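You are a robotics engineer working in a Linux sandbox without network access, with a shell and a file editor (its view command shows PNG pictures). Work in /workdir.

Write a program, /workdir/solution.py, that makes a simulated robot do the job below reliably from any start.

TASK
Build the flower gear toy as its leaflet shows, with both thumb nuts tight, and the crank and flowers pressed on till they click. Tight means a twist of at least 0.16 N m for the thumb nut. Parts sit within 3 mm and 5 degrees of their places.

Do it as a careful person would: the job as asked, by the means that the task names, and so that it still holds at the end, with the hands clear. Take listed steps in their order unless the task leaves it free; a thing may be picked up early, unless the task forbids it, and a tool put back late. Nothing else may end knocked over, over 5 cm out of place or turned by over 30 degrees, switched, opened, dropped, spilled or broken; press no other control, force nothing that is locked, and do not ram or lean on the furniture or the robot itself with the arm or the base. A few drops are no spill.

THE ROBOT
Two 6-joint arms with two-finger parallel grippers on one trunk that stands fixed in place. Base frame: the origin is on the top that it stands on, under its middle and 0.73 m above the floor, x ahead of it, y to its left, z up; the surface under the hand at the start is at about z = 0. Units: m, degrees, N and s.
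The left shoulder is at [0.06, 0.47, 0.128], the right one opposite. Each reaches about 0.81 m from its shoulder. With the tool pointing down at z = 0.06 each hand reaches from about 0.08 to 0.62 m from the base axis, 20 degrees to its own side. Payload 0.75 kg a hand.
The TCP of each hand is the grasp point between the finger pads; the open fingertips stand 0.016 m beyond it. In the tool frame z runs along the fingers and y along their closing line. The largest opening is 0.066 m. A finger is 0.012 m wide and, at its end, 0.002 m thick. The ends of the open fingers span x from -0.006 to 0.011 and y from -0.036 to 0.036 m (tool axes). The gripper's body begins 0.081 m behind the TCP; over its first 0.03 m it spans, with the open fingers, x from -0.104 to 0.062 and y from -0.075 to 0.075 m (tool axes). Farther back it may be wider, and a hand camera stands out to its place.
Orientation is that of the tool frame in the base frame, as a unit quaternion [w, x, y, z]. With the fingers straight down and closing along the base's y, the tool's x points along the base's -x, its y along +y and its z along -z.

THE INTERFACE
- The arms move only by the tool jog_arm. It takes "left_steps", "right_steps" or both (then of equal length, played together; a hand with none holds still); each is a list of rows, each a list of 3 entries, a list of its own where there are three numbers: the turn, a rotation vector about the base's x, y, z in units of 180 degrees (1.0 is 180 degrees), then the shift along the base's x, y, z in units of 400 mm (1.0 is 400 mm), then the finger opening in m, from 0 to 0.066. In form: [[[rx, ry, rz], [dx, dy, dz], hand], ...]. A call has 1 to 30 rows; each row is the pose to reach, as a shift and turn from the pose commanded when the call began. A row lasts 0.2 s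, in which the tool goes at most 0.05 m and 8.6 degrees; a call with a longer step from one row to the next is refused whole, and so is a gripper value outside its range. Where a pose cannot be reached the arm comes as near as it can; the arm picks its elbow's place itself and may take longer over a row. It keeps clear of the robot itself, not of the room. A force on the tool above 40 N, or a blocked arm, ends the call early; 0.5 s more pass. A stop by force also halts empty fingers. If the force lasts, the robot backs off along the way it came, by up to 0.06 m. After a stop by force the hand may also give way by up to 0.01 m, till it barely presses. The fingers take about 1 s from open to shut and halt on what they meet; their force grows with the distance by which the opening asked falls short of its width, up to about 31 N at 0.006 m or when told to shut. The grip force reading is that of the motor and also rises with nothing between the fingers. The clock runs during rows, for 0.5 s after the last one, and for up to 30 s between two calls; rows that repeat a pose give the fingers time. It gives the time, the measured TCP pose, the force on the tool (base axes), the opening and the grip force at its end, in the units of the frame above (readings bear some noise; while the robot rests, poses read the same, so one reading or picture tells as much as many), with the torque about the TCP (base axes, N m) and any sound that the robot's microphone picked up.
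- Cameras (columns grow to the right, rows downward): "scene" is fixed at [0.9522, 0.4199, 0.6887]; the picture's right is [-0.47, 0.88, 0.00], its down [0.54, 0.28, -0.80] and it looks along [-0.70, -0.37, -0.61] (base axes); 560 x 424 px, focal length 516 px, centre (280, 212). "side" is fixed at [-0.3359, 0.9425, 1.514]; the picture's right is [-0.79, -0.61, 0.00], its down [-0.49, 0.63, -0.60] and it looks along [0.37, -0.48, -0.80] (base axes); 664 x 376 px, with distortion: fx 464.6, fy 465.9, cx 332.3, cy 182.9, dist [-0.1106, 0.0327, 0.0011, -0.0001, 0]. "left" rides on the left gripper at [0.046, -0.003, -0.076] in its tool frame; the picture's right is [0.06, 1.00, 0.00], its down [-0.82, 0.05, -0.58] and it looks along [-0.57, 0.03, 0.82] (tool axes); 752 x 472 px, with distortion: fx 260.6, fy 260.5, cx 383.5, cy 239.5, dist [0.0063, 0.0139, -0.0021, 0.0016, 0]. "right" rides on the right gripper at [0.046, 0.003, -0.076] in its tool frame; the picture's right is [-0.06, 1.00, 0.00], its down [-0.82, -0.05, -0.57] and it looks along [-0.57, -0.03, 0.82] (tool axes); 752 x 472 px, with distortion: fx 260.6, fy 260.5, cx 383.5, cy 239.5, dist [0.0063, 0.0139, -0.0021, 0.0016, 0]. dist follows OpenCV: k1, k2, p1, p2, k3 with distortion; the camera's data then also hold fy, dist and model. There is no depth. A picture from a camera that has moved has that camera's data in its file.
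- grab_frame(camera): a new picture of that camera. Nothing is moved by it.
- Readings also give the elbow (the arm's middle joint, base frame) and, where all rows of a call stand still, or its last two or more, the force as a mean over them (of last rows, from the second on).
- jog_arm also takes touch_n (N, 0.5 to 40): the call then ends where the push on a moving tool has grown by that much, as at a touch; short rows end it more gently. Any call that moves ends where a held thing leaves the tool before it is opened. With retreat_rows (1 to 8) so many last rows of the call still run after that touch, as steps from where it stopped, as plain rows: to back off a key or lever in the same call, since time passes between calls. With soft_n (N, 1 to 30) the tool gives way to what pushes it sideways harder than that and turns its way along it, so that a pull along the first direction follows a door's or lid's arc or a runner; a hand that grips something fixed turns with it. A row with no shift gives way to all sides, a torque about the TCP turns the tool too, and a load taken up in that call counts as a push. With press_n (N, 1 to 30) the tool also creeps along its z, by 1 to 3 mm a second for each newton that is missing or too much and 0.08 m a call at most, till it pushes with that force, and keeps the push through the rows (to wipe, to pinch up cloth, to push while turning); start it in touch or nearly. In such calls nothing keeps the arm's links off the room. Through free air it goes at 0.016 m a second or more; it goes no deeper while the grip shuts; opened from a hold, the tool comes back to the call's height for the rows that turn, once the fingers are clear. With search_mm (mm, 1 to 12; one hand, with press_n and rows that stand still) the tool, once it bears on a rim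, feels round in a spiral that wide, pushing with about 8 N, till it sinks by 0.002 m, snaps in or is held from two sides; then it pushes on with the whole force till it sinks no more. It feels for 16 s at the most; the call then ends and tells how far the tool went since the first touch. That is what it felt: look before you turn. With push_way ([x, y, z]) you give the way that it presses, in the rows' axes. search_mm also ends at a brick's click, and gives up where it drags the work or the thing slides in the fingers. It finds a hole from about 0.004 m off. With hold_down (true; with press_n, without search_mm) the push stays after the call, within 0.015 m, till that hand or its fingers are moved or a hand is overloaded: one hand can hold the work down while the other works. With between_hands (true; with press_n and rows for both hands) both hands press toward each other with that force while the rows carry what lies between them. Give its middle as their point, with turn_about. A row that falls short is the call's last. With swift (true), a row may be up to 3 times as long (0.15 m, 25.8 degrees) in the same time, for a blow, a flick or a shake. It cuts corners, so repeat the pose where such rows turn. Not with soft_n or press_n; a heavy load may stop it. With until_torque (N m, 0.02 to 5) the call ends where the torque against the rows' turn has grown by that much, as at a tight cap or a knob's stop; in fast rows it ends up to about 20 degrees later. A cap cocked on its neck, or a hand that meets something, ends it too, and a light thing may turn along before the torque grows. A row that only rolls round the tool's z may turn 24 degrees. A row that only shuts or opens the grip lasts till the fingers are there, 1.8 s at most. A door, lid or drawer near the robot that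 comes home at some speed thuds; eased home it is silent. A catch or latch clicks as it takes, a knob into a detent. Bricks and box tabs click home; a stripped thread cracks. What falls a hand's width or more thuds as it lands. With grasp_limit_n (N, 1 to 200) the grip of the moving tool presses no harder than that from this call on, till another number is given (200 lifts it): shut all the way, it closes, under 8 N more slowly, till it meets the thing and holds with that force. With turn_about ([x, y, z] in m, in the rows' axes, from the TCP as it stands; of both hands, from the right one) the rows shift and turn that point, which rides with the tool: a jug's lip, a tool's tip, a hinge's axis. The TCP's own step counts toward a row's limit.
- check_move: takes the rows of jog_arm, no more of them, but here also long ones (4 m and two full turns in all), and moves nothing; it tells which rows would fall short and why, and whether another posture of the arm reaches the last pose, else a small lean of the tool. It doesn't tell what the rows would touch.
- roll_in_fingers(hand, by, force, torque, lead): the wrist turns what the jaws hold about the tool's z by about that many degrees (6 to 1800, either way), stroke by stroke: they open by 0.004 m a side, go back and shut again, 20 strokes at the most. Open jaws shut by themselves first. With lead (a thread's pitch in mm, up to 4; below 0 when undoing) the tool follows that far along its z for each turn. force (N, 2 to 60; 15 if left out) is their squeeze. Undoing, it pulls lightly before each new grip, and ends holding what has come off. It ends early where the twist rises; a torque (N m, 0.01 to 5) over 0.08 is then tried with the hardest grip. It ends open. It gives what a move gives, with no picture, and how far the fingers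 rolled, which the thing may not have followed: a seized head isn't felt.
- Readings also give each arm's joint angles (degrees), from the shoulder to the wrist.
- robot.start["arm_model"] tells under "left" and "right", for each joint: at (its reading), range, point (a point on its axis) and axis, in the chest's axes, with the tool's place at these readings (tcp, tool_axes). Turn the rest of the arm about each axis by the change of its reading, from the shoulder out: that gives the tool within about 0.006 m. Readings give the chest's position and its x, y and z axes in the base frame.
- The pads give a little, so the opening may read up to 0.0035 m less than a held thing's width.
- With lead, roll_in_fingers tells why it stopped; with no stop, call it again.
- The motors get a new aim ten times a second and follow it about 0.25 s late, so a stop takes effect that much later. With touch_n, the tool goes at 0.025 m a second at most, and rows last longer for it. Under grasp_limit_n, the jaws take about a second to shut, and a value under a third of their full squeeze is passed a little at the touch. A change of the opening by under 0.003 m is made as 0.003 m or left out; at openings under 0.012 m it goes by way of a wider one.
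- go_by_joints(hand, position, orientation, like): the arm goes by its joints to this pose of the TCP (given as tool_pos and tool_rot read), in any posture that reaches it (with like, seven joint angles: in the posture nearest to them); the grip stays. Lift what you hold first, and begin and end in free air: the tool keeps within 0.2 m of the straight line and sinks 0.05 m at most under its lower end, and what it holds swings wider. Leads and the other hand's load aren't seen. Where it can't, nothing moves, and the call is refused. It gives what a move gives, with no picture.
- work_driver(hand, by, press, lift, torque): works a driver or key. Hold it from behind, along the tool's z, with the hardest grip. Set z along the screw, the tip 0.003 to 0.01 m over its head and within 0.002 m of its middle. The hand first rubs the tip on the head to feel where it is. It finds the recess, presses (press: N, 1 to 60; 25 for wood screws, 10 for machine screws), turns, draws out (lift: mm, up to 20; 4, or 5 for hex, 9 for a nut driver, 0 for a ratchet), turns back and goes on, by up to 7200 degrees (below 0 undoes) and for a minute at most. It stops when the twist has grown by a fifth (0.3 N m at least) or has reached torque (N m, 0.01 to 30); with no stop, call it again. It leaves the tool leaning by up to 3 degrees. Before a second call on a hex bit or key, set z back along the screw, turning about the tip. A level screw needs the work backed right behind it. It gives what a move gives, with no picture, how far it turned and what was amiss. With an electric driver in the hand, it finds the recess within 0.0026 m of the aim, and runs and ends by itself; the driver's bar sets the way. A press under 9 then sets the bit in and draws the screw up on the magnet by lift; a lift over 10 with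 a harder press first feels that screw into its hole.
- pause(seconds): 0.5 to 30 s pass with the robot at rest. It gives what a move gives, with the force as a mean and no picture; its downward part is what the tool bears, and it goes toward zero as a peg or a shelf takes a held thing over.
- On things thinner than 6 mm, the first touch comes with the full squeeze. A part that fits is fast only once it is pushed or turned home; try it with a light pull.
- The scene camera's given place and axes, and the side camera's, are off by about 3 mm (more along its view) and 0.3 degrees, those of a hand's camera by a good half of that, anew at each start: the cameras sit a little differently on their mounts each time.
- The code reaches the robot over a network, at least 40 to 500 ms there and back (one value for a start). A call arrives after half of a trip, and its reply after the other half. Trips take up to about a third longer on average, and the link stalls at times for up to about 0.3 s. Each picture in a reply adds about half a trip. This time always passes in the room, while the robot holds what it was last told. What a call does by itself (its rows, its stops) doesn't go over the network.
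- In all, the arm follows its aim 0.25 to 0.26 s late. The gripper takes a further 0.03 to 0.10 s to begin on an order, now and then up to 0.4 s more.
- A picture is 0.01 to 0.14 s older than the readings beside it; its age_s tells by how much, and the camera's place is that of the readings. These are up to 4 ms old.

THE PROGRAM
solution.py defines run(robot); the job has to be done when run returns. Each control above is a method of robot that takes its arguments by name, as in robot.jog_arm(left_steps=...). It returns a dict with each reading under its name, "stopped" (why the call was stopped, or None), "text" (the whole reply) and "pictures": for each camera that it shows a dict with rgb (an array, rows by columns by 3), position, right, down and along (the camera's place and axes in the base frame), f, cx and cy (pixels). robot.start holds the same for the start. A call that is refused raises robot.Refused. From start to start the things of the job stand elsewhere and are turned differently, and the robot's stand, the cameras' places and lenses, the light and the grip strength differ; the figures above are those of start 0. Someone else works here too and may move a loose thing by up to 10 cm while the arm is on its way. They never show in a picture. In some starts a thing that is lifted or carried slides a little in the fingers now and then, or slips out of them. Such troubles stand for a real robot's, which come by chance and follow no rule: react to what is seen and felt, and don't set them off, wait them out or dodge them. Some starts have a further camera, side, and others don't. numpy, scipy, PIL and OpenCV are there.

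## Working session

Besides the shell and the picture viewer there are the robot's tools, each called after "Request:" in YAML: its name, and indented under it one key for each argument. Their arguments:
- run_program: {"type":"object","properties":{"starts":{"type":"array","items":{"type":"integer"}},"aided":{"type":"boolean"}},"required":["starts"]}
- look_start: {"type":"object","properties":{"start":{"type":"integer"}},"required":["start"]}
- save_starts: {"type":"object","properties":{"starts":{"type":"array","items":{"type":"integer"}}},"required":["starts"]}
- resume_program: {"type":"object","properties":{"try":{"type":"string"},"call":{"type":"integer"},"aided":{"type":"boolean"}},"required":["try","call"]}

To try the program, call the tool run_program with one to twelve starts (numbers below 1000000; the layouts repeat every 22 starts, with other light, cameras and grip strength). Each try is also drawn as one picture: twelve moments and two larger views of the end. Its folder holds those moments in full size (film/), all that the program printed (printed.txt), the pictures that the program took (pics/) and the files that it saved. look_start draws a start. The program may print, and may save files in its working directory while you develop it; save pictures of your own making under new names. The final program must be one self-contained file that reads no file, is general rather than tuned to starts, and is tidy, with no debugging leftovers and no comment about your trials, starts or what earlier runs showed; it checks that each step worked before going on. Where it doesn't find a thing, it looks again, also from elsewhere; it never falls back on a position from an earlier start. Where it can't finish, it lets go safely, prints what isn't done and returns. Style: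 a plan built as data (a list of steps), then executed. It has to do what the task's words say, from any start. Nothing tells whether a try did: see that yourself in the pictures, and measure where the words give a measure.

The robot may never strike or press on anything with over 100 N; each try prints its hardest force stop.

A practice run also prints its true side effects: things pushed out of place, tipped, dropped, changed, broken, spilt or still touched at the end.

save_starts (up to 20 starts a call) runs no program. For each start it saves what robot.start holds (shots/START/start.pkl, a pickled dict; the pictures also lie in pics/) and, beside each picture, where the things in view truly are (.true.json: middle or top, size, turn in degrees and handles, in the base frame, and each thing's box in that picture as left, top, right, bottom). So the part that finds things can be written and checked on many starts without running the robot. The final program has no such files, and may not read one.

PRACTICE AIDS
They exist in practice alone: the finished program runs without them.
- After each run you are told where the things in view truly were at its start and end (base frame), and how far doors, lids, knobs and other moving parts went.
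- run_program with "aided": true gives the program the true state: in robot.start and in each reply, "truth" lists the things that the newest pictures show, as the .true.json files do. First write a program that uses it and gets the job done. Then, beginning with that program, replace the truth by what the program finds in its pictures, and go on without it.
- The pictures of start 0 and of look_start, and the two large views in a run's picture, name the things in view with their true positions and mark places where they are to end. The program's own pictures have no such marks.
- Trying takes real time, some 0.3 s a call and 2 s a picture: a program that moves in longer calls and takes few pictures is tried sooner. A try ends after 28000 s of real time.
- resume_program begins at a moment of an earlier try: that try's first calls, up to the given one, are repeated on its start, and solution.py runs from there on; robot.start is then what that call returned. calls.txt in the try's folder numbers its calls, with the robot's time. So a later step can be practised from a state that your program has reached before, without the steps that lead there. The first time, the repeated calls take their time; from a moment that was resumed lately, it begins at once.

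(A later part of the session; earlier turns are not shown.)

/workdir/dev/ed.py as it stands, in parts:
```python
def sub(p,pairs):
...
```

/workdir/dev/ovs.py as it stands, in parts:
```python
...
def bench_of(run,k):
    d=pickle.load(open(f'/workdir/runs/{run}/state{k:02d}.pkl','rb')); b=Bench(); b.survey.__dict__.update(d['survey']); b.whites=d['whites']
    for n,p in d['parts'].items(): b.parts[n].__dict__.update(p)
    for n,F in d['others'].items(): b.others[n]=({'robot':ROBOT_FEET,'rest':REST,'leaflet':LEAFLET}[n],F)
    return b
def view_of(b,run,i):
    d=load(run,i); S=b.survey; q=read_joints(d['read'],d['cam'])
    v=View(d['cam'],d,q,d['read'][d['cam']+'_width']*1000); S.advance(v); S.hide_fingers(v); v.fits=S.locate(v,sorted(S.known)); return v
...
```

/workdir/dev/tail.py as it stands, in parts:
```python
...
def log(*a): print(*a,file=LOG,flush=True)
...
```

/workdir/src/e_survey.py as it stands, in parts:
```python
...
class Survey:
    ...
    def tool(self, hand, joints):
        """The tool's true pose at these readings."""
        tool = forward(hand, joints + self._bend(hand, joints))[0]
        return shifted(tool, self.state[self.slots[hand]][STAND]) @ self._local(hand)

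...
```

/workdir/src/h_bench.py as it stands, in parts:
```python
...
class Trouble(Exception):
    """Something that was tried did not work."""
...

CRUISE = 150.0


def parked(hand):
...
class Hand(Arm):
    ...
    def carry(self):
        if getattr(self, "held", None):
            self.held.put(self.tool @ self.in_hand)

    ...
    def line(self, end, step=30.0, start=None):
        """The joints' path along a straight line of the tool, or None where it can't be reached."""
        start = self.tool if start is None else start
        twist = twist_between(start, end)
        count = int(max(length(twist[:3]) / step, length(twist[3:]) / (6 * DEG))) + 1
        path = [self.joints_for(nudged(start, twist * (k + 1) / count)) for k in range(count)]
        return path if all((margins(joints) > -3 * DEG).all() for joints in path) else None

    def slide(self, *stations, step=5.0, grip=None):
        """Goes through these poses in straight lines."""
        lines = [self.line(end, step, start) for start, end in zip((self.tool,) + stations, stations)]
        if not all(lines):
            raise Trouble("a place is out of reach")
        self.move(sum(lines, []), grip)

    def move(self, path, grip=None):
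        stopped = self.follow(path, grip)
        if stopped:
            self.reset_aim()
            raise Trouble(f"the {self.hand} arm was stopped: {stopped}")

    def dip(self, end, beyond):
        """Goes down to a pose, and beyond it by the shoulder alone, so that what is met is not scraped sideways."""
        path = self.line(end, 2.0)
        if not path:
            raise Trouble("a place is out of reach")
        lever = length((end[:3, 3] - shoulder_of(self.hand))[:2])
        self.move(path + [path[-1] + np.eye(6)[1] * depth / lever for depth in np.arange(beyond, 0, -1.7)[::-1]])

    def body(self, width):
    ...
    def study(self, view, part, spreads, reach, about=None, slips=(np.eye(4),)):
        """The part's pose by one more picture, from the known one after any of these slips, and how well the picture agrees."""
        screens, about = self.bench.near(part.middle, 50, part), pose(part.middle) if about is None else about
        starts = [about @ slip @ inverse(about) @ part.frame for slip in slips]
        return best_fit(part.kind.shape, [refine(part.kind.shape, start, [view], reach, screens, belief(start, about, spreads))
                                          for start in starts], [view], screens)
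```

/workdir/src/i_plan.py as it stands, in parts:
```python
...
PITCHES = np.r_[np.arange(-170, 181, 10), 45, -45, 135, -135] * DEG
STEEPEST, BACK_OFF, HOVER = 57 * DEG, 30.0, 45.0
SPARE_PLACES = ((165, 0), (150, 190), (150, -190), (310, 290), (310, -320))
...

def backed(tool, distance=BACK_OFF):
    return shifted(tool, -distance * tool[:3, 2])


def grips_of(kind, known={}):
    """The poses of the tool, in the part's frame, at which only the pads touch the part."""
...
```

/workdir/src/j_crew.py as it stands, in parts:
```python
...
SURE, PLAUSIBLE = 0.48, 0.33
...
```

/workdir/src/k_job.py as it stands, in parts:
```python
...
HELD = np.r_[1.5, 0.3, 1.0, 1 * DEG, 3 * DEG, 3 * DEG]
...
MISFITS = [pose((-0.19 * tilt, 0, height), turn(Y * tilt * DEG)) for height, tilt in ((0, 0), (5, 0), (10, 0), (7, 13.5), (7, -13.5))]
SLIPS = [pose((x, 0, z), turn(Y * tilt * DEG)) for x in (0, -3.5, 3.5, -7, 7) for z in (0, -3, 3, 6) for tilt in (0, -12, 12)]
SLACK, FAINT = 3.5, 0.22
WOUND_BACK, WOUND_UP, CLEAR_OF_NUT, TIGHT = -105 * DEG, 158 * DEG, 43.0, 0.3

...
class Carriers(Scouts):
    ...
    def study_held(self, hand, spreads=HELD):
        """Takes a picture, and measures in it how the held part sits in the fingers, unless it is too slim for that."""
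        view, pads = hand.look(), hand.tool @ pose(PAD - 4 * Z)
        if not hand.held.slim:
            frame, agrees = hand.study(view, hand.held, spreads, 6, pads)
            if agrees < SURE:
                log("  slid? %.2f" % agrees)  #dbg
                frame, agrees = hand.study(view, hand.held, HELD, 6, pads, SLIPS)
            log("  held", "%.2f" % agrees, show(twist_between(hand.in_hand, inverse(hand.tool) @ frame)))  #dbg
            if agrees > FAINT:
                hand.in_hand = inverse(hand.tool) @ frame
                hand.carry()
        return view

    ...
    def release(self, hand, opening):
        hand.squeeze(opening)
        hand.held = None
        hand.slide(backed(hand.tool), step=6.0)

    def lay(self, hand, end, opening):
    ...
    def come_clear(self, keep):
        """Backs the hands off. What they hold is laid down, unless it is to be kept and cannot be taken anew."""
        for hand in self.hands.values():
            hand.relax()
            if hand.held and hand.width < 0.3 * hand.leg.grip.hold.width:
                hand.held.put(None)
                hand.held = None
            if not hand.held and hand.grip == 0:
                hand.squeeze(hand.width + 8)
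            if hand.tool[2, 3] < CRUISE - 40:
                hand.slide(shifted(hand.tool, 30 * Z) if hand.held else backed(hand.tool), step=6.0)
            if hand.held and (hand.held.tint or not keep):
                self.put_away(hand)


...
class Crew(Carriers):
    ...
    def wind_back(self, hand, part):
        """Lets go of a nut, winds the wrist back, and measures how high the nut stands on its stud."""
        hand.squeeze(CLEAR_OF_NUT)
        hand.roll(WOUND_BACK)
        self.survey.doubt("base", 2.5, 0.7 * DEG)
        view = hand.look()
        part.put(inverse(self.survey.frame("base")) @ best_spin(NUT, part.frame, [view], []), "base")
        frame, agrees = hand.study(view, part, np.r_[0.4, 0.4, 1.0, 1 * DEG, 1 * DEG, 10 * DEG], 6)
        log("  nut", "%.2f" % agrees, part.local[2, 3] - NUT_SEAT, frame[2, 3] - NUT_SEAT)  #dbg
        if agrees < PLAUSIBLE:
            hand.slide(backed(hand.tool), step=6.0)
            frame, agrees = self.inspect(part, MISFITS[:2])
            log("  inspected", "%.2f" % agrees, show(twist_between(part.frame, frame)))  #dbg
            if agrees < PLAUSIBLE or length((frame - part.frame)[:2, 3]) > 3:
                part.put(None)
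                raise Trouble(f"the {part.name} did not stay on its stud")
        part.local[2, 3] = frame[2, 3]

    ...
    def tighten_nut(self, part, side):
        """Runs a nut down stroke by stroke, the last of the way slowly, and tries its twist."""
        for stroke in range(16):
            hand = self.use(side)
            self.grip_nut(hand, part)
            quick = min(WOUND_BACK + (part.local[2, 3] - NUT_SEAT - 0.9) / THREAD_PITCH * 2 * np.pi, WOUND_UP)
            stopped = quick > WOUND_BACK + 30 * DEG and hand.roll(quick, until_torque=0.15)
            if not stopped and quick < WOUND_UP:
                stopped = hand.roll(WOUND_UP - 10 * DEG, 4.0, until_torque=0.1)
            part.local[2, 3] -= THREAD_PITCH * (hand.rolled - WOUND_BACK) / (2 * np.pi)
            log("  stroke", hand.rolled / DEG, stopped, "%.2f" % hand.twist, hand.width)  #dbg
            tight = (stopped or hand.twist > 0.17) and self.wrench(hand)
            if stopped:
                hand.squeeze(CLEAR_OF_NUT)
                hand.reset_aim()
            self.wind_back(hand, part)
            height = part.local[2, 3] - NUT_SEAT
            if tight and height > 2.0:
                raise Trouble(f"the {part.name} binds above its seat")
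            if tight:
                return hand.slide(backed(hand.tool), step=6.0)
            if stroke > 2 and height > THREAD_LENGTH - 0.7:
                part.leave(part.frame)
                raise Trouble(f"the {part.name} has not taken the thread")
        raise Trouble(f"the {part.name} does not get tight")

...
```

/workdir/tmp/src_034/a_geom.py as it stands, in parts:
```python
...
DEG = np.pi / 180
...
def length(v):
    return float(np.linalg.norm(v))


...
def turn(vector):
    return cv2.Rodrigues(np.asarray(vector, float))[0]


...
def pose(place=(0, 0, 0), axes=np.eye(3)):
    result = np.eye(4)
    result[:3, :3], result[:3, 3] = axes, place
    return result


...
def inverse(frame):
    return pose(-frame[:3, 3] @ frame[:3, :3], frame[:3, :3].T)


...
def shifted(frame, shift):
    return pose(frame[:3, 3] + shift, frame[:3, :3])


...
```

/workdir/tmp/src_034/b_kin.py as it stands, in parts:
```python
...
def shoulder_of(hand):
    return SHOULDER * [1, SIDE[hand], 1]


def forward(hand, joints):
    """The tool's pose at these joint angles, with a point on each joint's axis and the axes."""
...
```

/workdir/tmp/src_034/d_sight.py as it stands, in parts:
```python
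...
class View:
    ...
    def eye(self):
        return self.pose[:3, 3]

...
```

```bash
cd /workdir/dev && python3 - <<'E'
from ed import sub
sub('k_job.py',[('''SLIPS = [pose((x, 0, z), turn(Y * tilt * DEG)) for x in (0, -3.5, 3.5, -7, 7) for z in (0, -3, 3, 6) for tilt in (0, -12, 12)]
''','''SLIPS = [pose((x, 0, z), turn(Y * tilt * DEG)) for x in (0, -3.5, 3.5, -7, 7) for z in (0, -3, 3, 6) for tilt in (0, -12, 12)]
ROLLS = np.array([0, -6, 6, -12, 12, -20, 20]) * DEG
'''),
(('''            frame, agrees = hand.study(view, hand.held, spreads, 6, pads)
''','''            log("  held",'''),'''            frame, agrees = hand.study(view, hand.held, spreads, 6, pads)
            rolls = [pose(axes=turn(hand.in_hand[:3, 2] * roll)) for roll in ROLLS]
            for slips in (rolls, SLIPS, [slip @ roll for slip in SLIPS for roll in rolls[1:3]]):
                if agrees < SURE:
                    slipped, better = hand.study(view, hand.held, HELD, 6, pads, slips)
                    log("  slid? %.2f %.2f" % (agrees, better))  #dbg
                    if better > max(agrees, PLAUSIBLE):
                        frame, agrees = slipped, better
'''),
('''            if hand.tool[2, 3] < CRUISE - 40:
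                hand.slide(shifted(hand.tool, 30 * Z) if hand.held else backed(hand.tool), step=6.0)
''','''            if hand.tool[2, 3] < CRUISE - 40:
                hand.back_off()
'''),
('''        hand.held = None
        hand.slide(backed(hand.tool), step=6.0)
''','''        hand.held = None
        hand.back_off()
'''),
('''        if agrees < PLAUSIBLE:
            hand.slide(backed(hand.tool), step=6.0)
''','''        if agrees < PLAUSIBLE:
            hand.back_off()
'''),
("return hand.slide(backed(hand.tool), step=6.0)","return hand.back_off()"),
])
sub('h_bench.py',[('''    def dip(self, end, beyond):
        """Goes down to a pose, and beyond it by the shoulder alone, so that what is met is not scraped sideways."""
        path = self.line(end, 2.0)
        if not path:
            raise Trouble("a place is out of reach")
        lever = length((end[:3, 3] - shoulder_of(self.hand))[:2])
        self.move(path + [path[-1] + np.eye(6)[1] * depth / lever for depth in np.arange(beyond, 0, -1.7)[::-1]])
''','''    def nodding(self, joints, depths):
        """The joints' path that lowers the tool by these depths with the shoulder alone."""
        lever = length((forward(self.hand, joints)[0][:3, 3] - shoulder_of(self.hand))[:2])
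        return [joints + np.eye(6)[1] * depth / lever for depth in depths]

    def dip(self, end, beyond):
        """Goes down to a pose, and beyond it by the shoulder alone, so that what is met is not scraped sideways."""
        path = self.line(end, 2.0)
        if not path:
            raise Trouble("a place is out of reach")
        self.move(path + self.nodding(path[-1], np.arange(beyond, 0, -1.7)[::-1]))

    def back_off(self):
        """Draws the hand back, or up if it holds something; at the end of its reach the shoulder lifts it."""
        end = shifted(self.tool, BACK_OFF * Z) if self.held else backed(self.tool)
        self.move(self.line(end, 6.0) or self.nodding(self.joints, np.linspace(-6, -BACK_OFF, 5)))
'''),
('''CRUISE = 150.0

''','''CRUISE, BACK_OFF = 150.0, 30.0


def backed(tool, distance=BACK_OFF):
    return shifted(tool, -distance * tool[:3, 2])

''')])
sub('i_plan.py',[('''def backed(tool, distance=BACK_OFF):
    return shifted(tool, -distance * tool[:3, 2])


''',''),("STEEPEST, BACK_OFF, HOVER = 57 * DEG, 30.0, 45.0","STEEPEST, HOVER = 57 * DEG, 45.0")])
E
grep -n "slid?" -B8 -A10 ../src/k_job.py | head -40
cat > t_roll.py <<'E'
from ovs import *
import k_job,h_bench,time
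k_job.log=print
class H(Hand):
    def __init__(s,b,v): s.bench=b; s.survey=b.survey; s.hand=v.hand; s.joints=v.joints; s.v=v
    def look(s): return s.v
for run,st,name,lead,i,width in(('039_start108',6,'red gear',[51],52,14),('039_start88',6,'red gear',[49],50,14),('039_start64',14,'blue flower',[104],105,30.5),('039_start64',14,'blue flower',[104],105,33.4)):
    for g in grips_of(bench_of(run,st).parts[name].kind):
        if g.hold.width==width and g.tool[2,2]<-0.999:
            b=bench_of(run,st)
            for k in lead: view_of(b,run,k)
            h=H(b,view_of(b,run,i)); h.held=b.parts[name]; h.in_hand=inverse(g.tool); h.carry(); t=time.time()
            k_job.show=lambda t:t*[1,1,1,1/DEG,1/DEG,1/DEG]
            print(run,name); Carriers.study_held(None,h); print('   %.1fs'%(time.time()-t))
E
python3 t_roll.py; awk '/STEP 14 /,/STEP 15 /' ../runs/039_start64/log.txt | head -8
```

```text
67-        """Takes a picture, and measures in it how the held part sits in the fingers, unless it is too slim for that."""
68-        view, pads = hand.look(), hand.tool @ pose(PAD - 4 * Z)
69-        if not hand.held.slim:
70-            frame, agrees = hand.study(view, hand.held, spreads, 6, pads)
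71-            rolls = [pose(axes=turn(hand.in_hand[:3, 2] * roll)) for roll in ROLLS]
72-            for slips in (rolls, SLIPS, [slip @ roll for slip in SLIPS for roll in rolls[1:3]]):
73-                if agrees < SURE:
74-                    slipped, better = hand.study(view, hand.held, HELD, 6, pads, slips)
75:                    log("  slid? %.2f %.2f" % (agrees, better))  #dbg
76-                    if better > max(agrees, PLAUSIBLE):
77-                        frame, agrees = slipped, better
78-            log("  held", "%.2f" % agrees, show(twist_between(hand.in_hand, inverse(hand.tool) @ frame)))  #dbg
79-            if agrees > FAINT:
80-                hand.in_hand = inverse(hand.tool) @ frame
81-                hand.carry()
82-        return view
83-
84-    def study_axle(self, hand, seat, play):
85-        """Looks for the held axle's tip against the bare base. Up to play it is taken to be shifted, beyond that to have swung."""
039_start108 red gear
  slid? 0.19 0.74
  held 0.74 [ -0.92   0.03   1.07   0.21  -0.28 -10.92]
   0.3s
039_start108 red gear
  held 0.74 [-0.91  0.02  1.07  0.19 -0.26 -1.92]
   0.1s
039_start88 red gear
  held 0.69 [ 0.51  0.23 -1.02 -1.07  6.53 -5.23]
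   0.1s
039_start88 red gear
  held 0.50 [ 0.39  0.07 -0.63  0.81  5.08  3.49]
   0.1s
039_start64 blue flower
  slid? 0.22 0.75
  held 0.75 [ -0.94   0.03  -0.76  -0.19   0.25 -17.57]
   0.2s
039_start64 blue flower
  held 0.74 [-0.93  0.07 -0.78 -0.26  0.29 12.23]
   0.0s
STEP 14 fit_cap ['blue flower', 'blue'] call 402 t 704.9 real 1016 cpu 33
  plan 4.1 1 legs, checks 2
 leg right hold 30.5 from [ 279.46 -335.1    16.43] tilt0 yaw41 to [295.79 -60.94  49.6 ] tilt0 yaw19 (43.5, 38.5)
  look 104 {'flower': True} 1.1
  before 0.78 [-0.45 -0.29  0.85  0.13 -0.04 -0.11]
  grasp [ 0.68 -0.11  0.69  0.15 -0.09 -0.32] width 31.5 30.5
  look 105 {'base': True, 'flower': True} 6.8
  slid? 0.25
```

```bash
cd /workdir; ls; wc -l src/*.py; cat dev/build.py; ls runs | tail -20
```

```text
dev
pics
runs
shots
solution.py
src
start0
tmp
   178 src/a_geom.py
   115 src/b_kin.py
    93 src/c_things.py
   120 src/d_sight.py
   228 src/e_survey.py
   132 src/f_arm.py
   256 src/g_parts.py
   236 src/h_bench.py
   176 src/i_plan.py
   179 src/j_crew.py
   486 src/k_job.py
  2199 total
"""python3 dev/build.py [final | resume RUN STEP] [stop=N]"""
import sys,glob,re
args=sys.argv[1:]; final='final' in args
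imports=[]; body=[]
for f in sorted(glob.glob('/workdir/src/[a-z]_*.py')):
    lines=[]
    for l in open(f).read().split('\n'):
        if re.match(r'from [a-z]_\w+ import \*',l): continue
        if re.match(r'(import|from) ',l): imports.append(l); continue
        if final and l.rstrip().endswith('#dbg'): continue
        lines.append(l)
    body.append('\n'.join(lines).strip('\n'))
imports=list(dict.fromkeys(imports))
std=[i for i in imports if re.search(r'collections|contextlib|itertools|functools|dataclasses',i)]; rest=sorted((i for i in imports if i not in std),key=lambda i:(i.startswith('from'),i))
head=open('/workdir/src/head.txt').read() if glob.glob('/workdir/src/head.txt') else ''
text=head+'\n'.join(std)+'\n\n'+'\n'.join(rest)+'\n\n'+'\n\n\n'.join(body)+'\n'
if not final:
    opts=dict(a.split('=') for a in args if '=' in a)
    text+='\nOPTS=%r\n'%opts+open('/workdir/dev/tail.py').read()
    if 'exp' in opts: text+='\n'+open('/workdir/dev/%s.py'%opts['exp']).read()
open('/workdir/solution.py','w').write(text); compile(text,'solution.py','exec'); print(len(text.split('\n')),'lines')
034_start65
034_start77
034_start92
035_start62
036_start59
036_start60
036_start61
036_start62
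036_start63
036_start92
037_start62
038_start62
039_start104
039_start108
039_start58
039_start64
039_start70
039_start84
039_start88
039_start99
```

```bash
cd /workdir; cat src/a_geom.py src/b_kin.py src/c_things.py
```

```text
from collections import namedtuple

import cv2
import numpy as np
from scipy.spatial.transform import Rotation

DEG = np.pi / 180
X, Y, Z = np.eye(3)


# ---------------------------------------------------------------- geometry

def unit(v):
    return v / np.maximum(np.linalg.norm(v, axis=-1, keepdims=True), 1e-12)


def length(v):
    return float(np.linalg.norm(v))


def angle_between(a, b):
    return float(np.arccos(np.clip(unit(a) @ unit(b), -1, 1)))


def wrapped(angle, period=2 * np.pi):
    return (angle + period / 2) % period - period / 2


def heading(angle):
    return np.array([np.cos(angle), np.sin(angle), 0.0])


def turn(vector):
    return cv2.Rodrigues(np.asarray(vector, float))[0]


def turn_vector(matrix):
    return Rotation.from_matrix(matrix).as_rotvec()


def turn_onto(a, b):
    """The smallest turn that takes direction a onto direction b."""
    axis = np.cross(a, b)
    if length(axis) < 1e-9:
        axis = np.cross(a, X if abs(a[0]) < 0.9 else Y)
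    return turn(unit(axis) * angle_between(a, b))


def pose(place=(0, 0, 0), axes=np.eye(3)):
    result = np.eye(4)
    result[:3, :3], result[:3, 3] = axes, place
    return result


def flat_pose(x, y, yaw, z=0.0):
    return pose((x, y, z), turn(Z * yaw))


def inverse(frame):
    return pose(-frame[:3, 3] @ frame[:3, :3], frame[:3, :3].T)


def placed(frame, points):
    return np.asarray(points, float) @ frame[:3, :3].T + frame[:3, 3]


def shifted(frame, shift):
    return pose(frame[:3, 3] + shift, frame[:3, :3])


def nudged(frame, twist):
    """The frame after a shift and a turn about its own origin, both in outer axes."""
    return pose(frame[:3, 3] + twist[:3], turn(twist[3:]) @ frame[:3, :3])


def twist_between(start, end):
    return np.r_[end[:3, 3] - start[:3, 3], turn_vector(end[:3, :3] @ start[:3, :3].T)]


def cross_matrix(v):
    return np.array([[0, -v[2], v[1]], [v[2], 0, -v[0]], [-v[1], v[0], 0]])


def yaw_of(frame):
    return float(np.arctan2(frame[1, 0], frame[0, 0]))


def circle(radius, centre=(0, 0), corners=32, start=0.0):
    angles = start + np.arange(corners) * 2 * np.pi / corners
    return np.c_[np.cos(angles), np.sin(angles)] * radius + centre


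def oblong(long, wide, centre=(0, 0)):
    return np.array([[-1, -1], [1, -1], [1, 1], [-1, 1]]) * [long / 2, wide / 2] + centre


def lifted(outline, z):
    return np.c_[outline, np.full(len(outline), float(z))]


def along_outline(outline, step):
    """Evenly spaced points of a closed outline, their directions and their sides' numbers."""
    sides = np.roll(outline, -1, 0) - outline
    ends = np.cumsum(np.linalg.norm(sides, axis=1))
    count = max(int(ends[-1] / step), 10)
    at = (np.arange(count) + 0.5) * ends[-1] / count
    side = np.searchsorted(ends, at)
    ways = unit(sides)[side]
    return outline[side] + sides[side] - ways * (ends[side] - at)[:, None], ways, side


Prism = namedtuple("Prism", "outline bottom top tapers white", defaults=((1.0, 1.0), False))


class Shape:
    """A solid of convex prisms along z, with the rims of its holes (outline, z, facing)."""

    def __init__(self, prisms, rims=(), step=1.0):
        self.corners, self.white = [], [prism.white for prism in prisms]
        planes, self.first, points, ways, faces = [], [], [], [], []
        for outline, bottom, top, tapers, _ in prisms:
            first, sides, centre = len(planes), len(outline), outline.mean(0)
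            low, high = (lifted(centre + (outline - centre) * taper, z) for taper, z in zip(tapers, (bottom, top)))
            self.corners.append(np.r_[low, high])
            self.first.append(first)
            outward = unit(np.cross(np.roll(low, -1, 0) - low, high - low))
            planes += list(np.c_[outward, (outward * low).sum(1)]) + [[0, 0, -1, -bottom], [0, 0, 1, top]]
            for ring, cap, sense in ((low, sides, -1), (high, sides + 1, 1)):
                at, way, side = along_outline(ring[:, :2], step)
                points.append(lifted(at, ring[0, 2]))
                ways.append(lifted(way, 0) * sense)
                faces.append(np.c_[np.full(len(side), cap), side] + first)
            count = max(int((top - bottom) / step), 1)
            for share in (np.arange(count) + 0.5) / count:
                points.append(low + share * (high - low))
                ways.append(unit(high - low))
                faces.append(np.c_[np.roll(np.arange(sides), 1), np.arange(sides)] + first)
        self.planes, self.points = np.array(planes, float), np.concatenate(self.corners)
        self.low, self.high = self.points.min(0), self.points.max(0)
        self.middle = (self.low + self.high) / 2
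        self.radius = np.linalg.norm(self.points - self.middle, axis=1).max()
        points, ways, faces = map(np.concatenate, (points, ways, faces))
        beside = self.planes[faces[:, 1], :3] + self.planes[faces[:, 0], :3] * np.where(ways[:, 2:] == 0, -1, 1)
        bare = self.depths(points + 0.02 * beside) < 0
        self.edge_points, self.edge_ways, self.edge_faces = points[bare], ways[bare], faces[bare]
        self.rims = [(lifted(at, z), lifted(way, 0) * -facing, facing)
                     for outline, z, facing in rims for at, way, _ in [along_outline(outline, step)]]

    def depths(self, points):
        """How deep each point lies in the solid; below zero outside it."""
        heights = points @ self.planes[:, :3].T - self.planes[:, 3]
        return -np.maximum.reduceat(heights, self.first, axis=1).min(1)

    def first_hit(self, eye, points):
        """Where the rays from the eye enter the solid: 1 at the point, infinity for a miss."""
        slope = (points - eye) @ self.planes[:, :3].T
        slope[np.abs(slope) < 1e-9] = 1e-9
        at = (self.planes[:, 3] - self.planes[:, :3] @ eye) / slope
        enter = np.maximum.reduceat(np.where(slope < 0, at, -np.inf), self.first, axis=1)
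        leave = np.minimum.reduceat(np.where(slope > 0, at, np.inf), self.first, axis=1)
        return np.where((enter < leave) & (leave > 0), enter, np.inf).min(1)

    def edges(self, eye):
        """The edge points seen from the eye, their directions, and which of them bound the silhouette."""
        facing = (self.planes[:, :3] @ eye > self.planes[:, 3])[self.edge_faces]
        upright = self.edge_ways[:, 2] != 0
        keep = np.where(upright, facing[:, 0] != facing[:, 1], facing.any(1))
        points = [self.edge_points[keep]]
        ways = [(self.edge_ways * np.where(facing[:, 0], 1, -1)[:, None])[keep]]
        for at, way, side in self.rims:
            if (eye[2] - at[0, 2]) * side > 0:
                points.append(at)
                ways.append(way)
        points, ways = np.concatenate(points), np.concatenate(ways)
        distance = np.linalg.norm(points - eye, axis=1)
        hit = self.first_hit(eye, points + 0.05 * unit(np.cross(points - eye, ways)))
        seen = hit > 1 - 0.6 / distance
        return points[seen], ways[seen], np.isinf(hit[seen])
from a_geom import *


# ---------------------------------------------------------------- the arms' build

SIDE = {"left": 1, "right": -1}
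SHOULDER = np.array([60.0, 470.0, 128.0])
UPPER_ARM, FOREARM, HAND = np.array([60.0, 0.0, 300.0]), 300.0, 199.7
JOINT_RANGE = np.array([[-170, -98, 12, -165, 14, -168], [170, 67, 165, 165, 121, 168]]) * DEG
USUAL_LOAD = np.array([0.0, 7.0, 4.0, 0.0, 0.0, 0.0])


def shoulder_of(hand):
    return SHOULDER * [1, SIDE[hand], 1]


def forward(hand, joints):
    """The tool's pose at these joint angles, with a point on each joint's axis and the axes."""
    roll = -SIDE[hand] * Z
    place, axes, points, lines = shoulder_of(hand), np.eye(3), [], []
    links = ((roll, 0 * Z), (Y, UPPER_ARM), (Y, FOREARM * Z), (roll, 0 * Z), (Y, 0 * Z), (roll, HAND * Z))
    for angle, (line, link) in zip(joints, links):
        points.append(place)
        lines.append(axes @ line)
        axes = axes @ turn(line * angle)
        place = place + axes @ link
    return pose(place, axes), np.array(points), np.array(lines)


def jacobian(place, points, lines):
    return np.r_[np.cross(lines, place - points).T, lines.T]


def backward(hand, tool):
    """The joint angles for one or many poses of the tool (elbow up, wrist unflipped); NaN out of reach."""
    wrist = tool[..., :3, 3] - HAND * tool[..., :3, 2] - shoulder_of(hand)
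    upper, span = length(UPPER_ARM), np.linalg.norm(wrist, axis=-1)
    span = np.where((span > 150) & (span < upper + FOREARM - 1), span, np.nan)
    kink = np.arctan2(UPPER_ARM[0], UPPER_ARM[2])
    bend = np.arccos((span ** 2 - upper ** 2 - FOREARM ** 2) / (2 * upper * FOREARM))
    lean = np.arccos(wrist[..., 2] / span) - np.arctan2(FOREARM * np.sin(bend), upper + FOREARM * np.cos(bend))
    outward = unit(wrist * [1, 1, 0])
    cos, sin = np.cos(lean + bend)[..., None], np.sin(lean + bend)[..., None]
    rest = np.stack([cos * outward - sin * Z, outward[..., [1, 0, 2]] * [-1, 1, 0], sin * outward + cos * Z], -2) @ tool[..., :3, :3]
    sense = -SIDE[hand]
    return np.stack([sense * np.arctan2(wrist[..., 1], wrist[..., 0]), lean - kink, bend + kink,
                     sense * np.arctan2(rest[..., 1, 2], rest[..., 0, 2]), np.arccos(np.clip(rest[..., 2, 2], -1, 1)),
                     sense * np.arctan2(rest[..., 2, 1], -rest[..., 2, 0])], -1)


def margins(joints):
    """How far each joint is from the nearer end of its range."""
    return np.minimum(joints - JOINT_RANGE[0], JOINT_RANGE[1] - joints)


def in_range(joints):
    return bool((margins(joints) > 0).all())


def gravity_load(tool, points, lines):
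    """The torque of the arm's weight on each joint, in N m."""
    masses = ((0.6 * points[2] + 0.4 * points[1], 0.8, 1), (0.5 * (points[2] + points[4]), 0.8, 2),
              (0.55 * points[4] + 0.45 * tool[:3, 3], 1.0, 5))
    return sum(0.0098 * mass * (np.cross(centre - points, -Z) * lines).sum(1) * (np.arange(6) <= last)
               for centre, mass, last in masses)


def hanging(yaw, pitch=0.0):
    """Tool axes with the fingers down and the camera looking along yaw; pitch leans the fingers that way."""
    return turn(Z * yaw) @ turn(-Y * pitch) @ np.diag([-1.0, 1.0, -1.0])


# Sections of a finger in the tool's axes: z, x from and to, y from and to (beyond half the opening).
FINGER = np.array([[15.0, -1.6, 8.4, 0.0, 0.9], [-30.0, -18.0, 18.0, 4.5, 21.0], [-50.0, -25.5, 29.5, 6.0, 27.0],
                   [-72.0, -25.5, 29.5, 6.0, 27.0]])
PAD = np.array([3.4, 0.0, 15.0])
FINGER_EDGES = np.array([[[8.35, 0.85, 15.0], [15.25, 16.53, -20.0]], [[-14.35, 3.51, -20.0], [-1.59, -0.06, 15.0]],
                         [[-0.5, 0.0, 14.9], [6.5, 0.0, 14.9]]])
CAMERA_SEAT = {"left": pose((46.2, -2.5, -77.3), turn(np.array([-28.05, -26.4, 83.62]) * DEG)),
               "right": pose((46.5, 3.0, -77.3), turn(np.array([-26.81, -28.51, 90.25]) * DEG))}


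def on_fingers(points, width):
    """Points of one finger, for both fingers at this opening."""
    return [(points + Y * width / 2) * [1, side, 1] for side in (1, -1)]


def finger_hulls(width):
    rings = [np.array([[x, y, z] for x in (x0, x1) for y in (y0, y1)]) for z, x0, x1, y0, y1 in FINGER]
    return [hull for low, high in zip(rings, rings[1:]) for hull in on_fingers(np.r_[low, high], width)]


def finger_edges(width):
    shares = np.linspace(0.05, 0.95, 14)[:, None]
    points = np.concatenate([start + shares * (end - start) for start, end in FINGER_EDGES])
    ways = np.repeat(unit(FINGER_EDGES[:, 1] - FINGER_EDGES[:, 0]), len(shares), 0)
    return np.concatenate(on_fingers(points, width)), np.r_[-ways, ways * [1, -1, 1]]


def skin(start, end, spacing):
    """Points over the faces of a tapering box between two sections (z, x from, x to, y from, y to)."""
    start, end = np.array(start, float), np.array(end, float)
    rings = [start + share * (end - start) for share in np.linspace(0, 1, int(abs(end[0] - start[0]) / spacing) + 2)]
    return np.concatenate([lifted(np.r_[outline, along_outline(outline, spacing)[0]], z) for z, x0, x1, y0, y1 in rings
                           for outline in [oblong(x1 - x0, y1 - y0, ((x0 + x1) / 2, (y0 + y1) / 2))]])


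FINGER_SKIN = np.concatenate([skin(a, b, spacing) for a, b, spacing in zip(FINGER, FINGER[1:], (3.5, 7, 11))])
BODY_SKIN = np.concatenate([skin((near, *box), (far, *box), 16) for near, far, box in (
    (-70, -105, (-30, 34, -81, 81)), (-67, -115, (34, 65, -27, 27)), (-87, -153, (-109, -30, -35, 35)),
    (-105, -235, (-42, 42, -46, 46)))])


def hand_points(width):
    return np.concatenate(on_fingers(FINGER_SKIN, width) + [BODY_SKIN])
from b_kin import *


# ---------------------------------------------------------------- the things' sizes (mm)

BASE_SIZE, BASE_TOP, AXLE_LINE = (320.0, 116.0), 24.0, 12.0
HOLES = {"green": -94.2, "red": -42.6, "yellow": 6.0, "blue": 51.6, "pink": 94.2}
POSTS = {"left": -140.0, "right": 140.0}
SLOT, SLOT_DEPTH = oblong(60.6, 4.8, (0, -44)), 14.0
BOARD_SIZE, BOARD_TOP = (240.0, 220.0), 17.0
STRIP_SIZE, STRIP_THICK, REST_TOP = (310.0, 30.0), 7.0, 14.0
STRIP_HOLES = [circle(7.75, (u, 0)) for u in HOLES.values()] + [circle(4.5, (u, 0)) for u in POSTS.values()]
TEETH = {"green": 14, "red": 20, "yellow": 12, "blue": 18, "pink": 10}
AXLE_LENGTH, AXLE_STORE = 34.0, [(u, -85.0, 6.0) for u in (-80.0, -40.0, 0.0, 40.0, 80.0)]
PEGS, SIGN_STORE = [(-75, 0), (0, 0), (-75, 75), (0, 75), (70, 75)], (60.0, -75.0, 5.0)
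POST_TOP, NUT_SEAT, STUD_TOP, THREAD_PITCH, THREAD_LENGTH = 37.0, 44.4, 54.5, 1.25, 7.6
HUB_TOP, SPIGOT_TOP = 49.6, 58.0
LEAFLET_SIZE, LEAFLET_LEAN = (420.0, 297.0), 26 * DEG


def round_bar(radius, bottom, top, centre=(0, 0), corners=32, start=0.0, **more):
    return Prism(circle(radius, centre, corners, start), bottom, top, **more)


def block(long, wide, bottom, top, centre=(0, 0)):
    return Prism(oblong(long, wide, centre), bottom, top)


def gear_shape(teeth):
    pitch = 1.5 * teeth
    flank = np.array([[pitch - 4.2, 2.3], [pitch - 0.2, 2.2], [pitch + 2.55, 1.1]])
    tooth = np.r_[flank * [1, -1], flank[::-1]]
    return Shape([round_bar(pitch - 3.7, 0, 10), round_bar(7, 10, 23.2), round_bar(7, 23.2, 25.6, tapers=(1, 0.66)),
                  round_bar(3.2, 25.6, 33), round_bar(3.2, 33, 34, tapers=(1, 0.76))]
                 + [Prism(tooth @ turn(Z * k * 2 * np.pi / teeth)[:2, :2].T, 0, 10) for k in range(teeth)],
                 [(circle(3.2), 0, -1)])


def bulk(*prisms):
    """A plain stand-in for a thing, to keep clear of."""
    return Shape(prisms, step=20)


# A hold: the point between the pads, the width there, the closing lines' angles, how far the fingertips pass the point,
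# the point's place along the tool's x, and a turn of the closing lines about the part's x.
Hold = namedtuple("Hold", "centre width lines reach across rise", defaults=(PAD[0], 0.0))
# A kind of part: it looks the same after a turn of 1 / folds about its z. It lies still when tilted about its x by
# one of its rests, and it rights itself when let go at a tilt up to steady (None: it cannot stand).
Kind = namedtuple("Kind", "shape bulk folds holds rests steady", defaults=((), None))


def gear_kind(teeth):
    tips = 1.5 * teeth + 2.5
    return Kind(gear_shape(teeth), bulk(round_bar(tips, 0, 10, corners=16), round_bar(7, 10, 25, corners=12), round_bar(3.2, 25, 34, corners=8)),
                teeth, [Hold((0, 0, 17.5), 14.0, (0, np.pi / teeth), 5.0), Hold((0, 0, 5), 2 * tips, (0,), 3.5)],
                (np.pi / 2 + np.arctan2(tips - 3.5, 23.5),), 38 * DEG)


GEARS = {colour: gear_kind(teeth) for colour, teeth in TEETH.items()}
FLOWER = Kind(Shape([round_bar(7.4, 0, 9.5), round_bar(9, 9.5, 18.7, corners=6), round_bar(6.5, 18.7, 21.3, tapers=(1, 0.84), white=True)]
                    + [round_bar(6, 9.5, 18.7, centre, 20) for centre in circle(10.8, corners=6)], [(circle(3.4), 0, -1)]),
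              bulk(round_bar(7.4, 0, 9.5, corners=12), round_bar(17.6, 9.5, 18.7, corners=6), round_bar(6, 18.7, 22, corners=8)), 6,
              [Hold((0, 0, 14.1), 30.5, (30 * DEG,), 5.0), Hold((0, 0, 14.1), 33.4, (0,), 5.0), Hold((0, 0, 3), 14.8, (0, 30 * DEG), 2.0)],
              (90 * DEG, 180 * DEG), 0.0)
CRANK_PRISMS = [round_bar(7.5, 0, 9), round_bar(9.5, 9, 18), block(21.1, 9.6, 11, 18, (10.55, 0)),
                round_bar(5.5, 18, 36, (16.4, 0), white=True)]
CRANK = Kind(Shape(CRANK_PRISMS, [(circle(3.4), 0, -1)]), bulk(*CRANK_PRISMS), 1,
             [Hold((16.4, 0, 27), 11.0, np.arange(12) * 30 * DEG, reach) for reach in (4.0, 2.0, 0.5)]
             + [Hold((0, 0, 13.5), 19.0, (90 * DEG, -90 * DEG), 4.0)],
             (90 * DEG, -90 * DEG))
NUT_PRISMS = [round_bar(7, 0, 3), round_bar(14, 3, 13, corners=12, start=15 * DEG)]
NUT = Kind(Shape(NUT_PRISMS, [(circle(4), 0, -1), (circle(4), 13, 1)]), bulk(*NUT_PRISMS), 12,
           [Hold((0, 0, 8), 27.0, (0,), 4.0, 0.5), Hold((0, 0, 6), 27.0, (0,), 2.0, 0.5),
            Hold((0, 0, 6.5), 13.0, (90 * DEG, -90 * DEG), -1.0, rise=90 * DEG)], (90 * DEG, 180 * DEG), 0.0)
NUT_FLIP = pose((0, 0, 16), turn(X * np.pi))
AXLE = Kind(Shape([round_bar(3, 0, 0.6, tapers=(0.8, 1)), round_bar(3, 0.6, 33.4), round_bar(3, 33.4, 34, tapers=(1, 0.8))], step=0.7),
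            bulk(round_bar(3, 0, 34, corners=8)), 24, [Hold((0, 0, 23), 6.0, (0,), 5.0)])
SIGN = Kind(Shape([block(60, 4, 0, 42)]), bulk(block(60, 4, 0, 42)), 1, [Hold((24.5, 0, 32), 4.0, (90 * DEG, -90 * DEG), 6.0)])
STRIP = Kind(Shape([block(*STRIP_SIZE, 0, STRIP_THICK)], [(hole, STRIP_THICK, 1) for hole in STRIP_HOLES], step=2),
             bulk(block(*STRIP_SIZE, 0, STRIP_THICK)), 1, [Hold((0, 0, 4), 30.0, (90 * DEG, -90 * DEG), reach) for reach in (4.0, 2.0)])

SCENERY = {
    "base": bulk(block(*BASE_SIZE, 0, BASE_TOP), *[round_bar(radius, BASE_TOP, top, (u, AXLE_LINE), 12) for u in POSTS.values()
                                                   for radius, top in ((8, POST_TOP), (4, STUD_TOP))]),
    "gear board": bulk(block(*BOARD_SIZE, 0, BOARD_TOP)),
    "flower board": bulk(block(*BOARD_SIZE, 0, BOARD_TOP), *[round_bar(2.8, BOARD_TOP, 24, peg, 8) for peg in PEGS]),
    "strip": bulk(block(*STRIP_SIZE, REST_TOP, REST_TOP + STRIP_THICK)),
}
REST = bulk(block(248, 50, 0, 3), *[block(12, 50, 3, REST_TOP, (u, 0)) for u in (-118, 118)])
LEAFLET = bulk(block(LEAFLET_SIZE[0] + 6, 40, -20, LEAFLET_SIZE[1], (0, 17)))
ROBOT_FEET = bulk(round_bar(48, 0, 90, corners=12), round_bar(25, 90, 900, corners=8),
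                  *[round_bar(*tier, shoulder_of(hand)[:2], 12, tapers=(1, taper)) for hand in SIDE
                    for *tier, taper in ((122, 0, 60, 1), (122, 60, 98, 0.64), (62, 98, 160, 1))])
```

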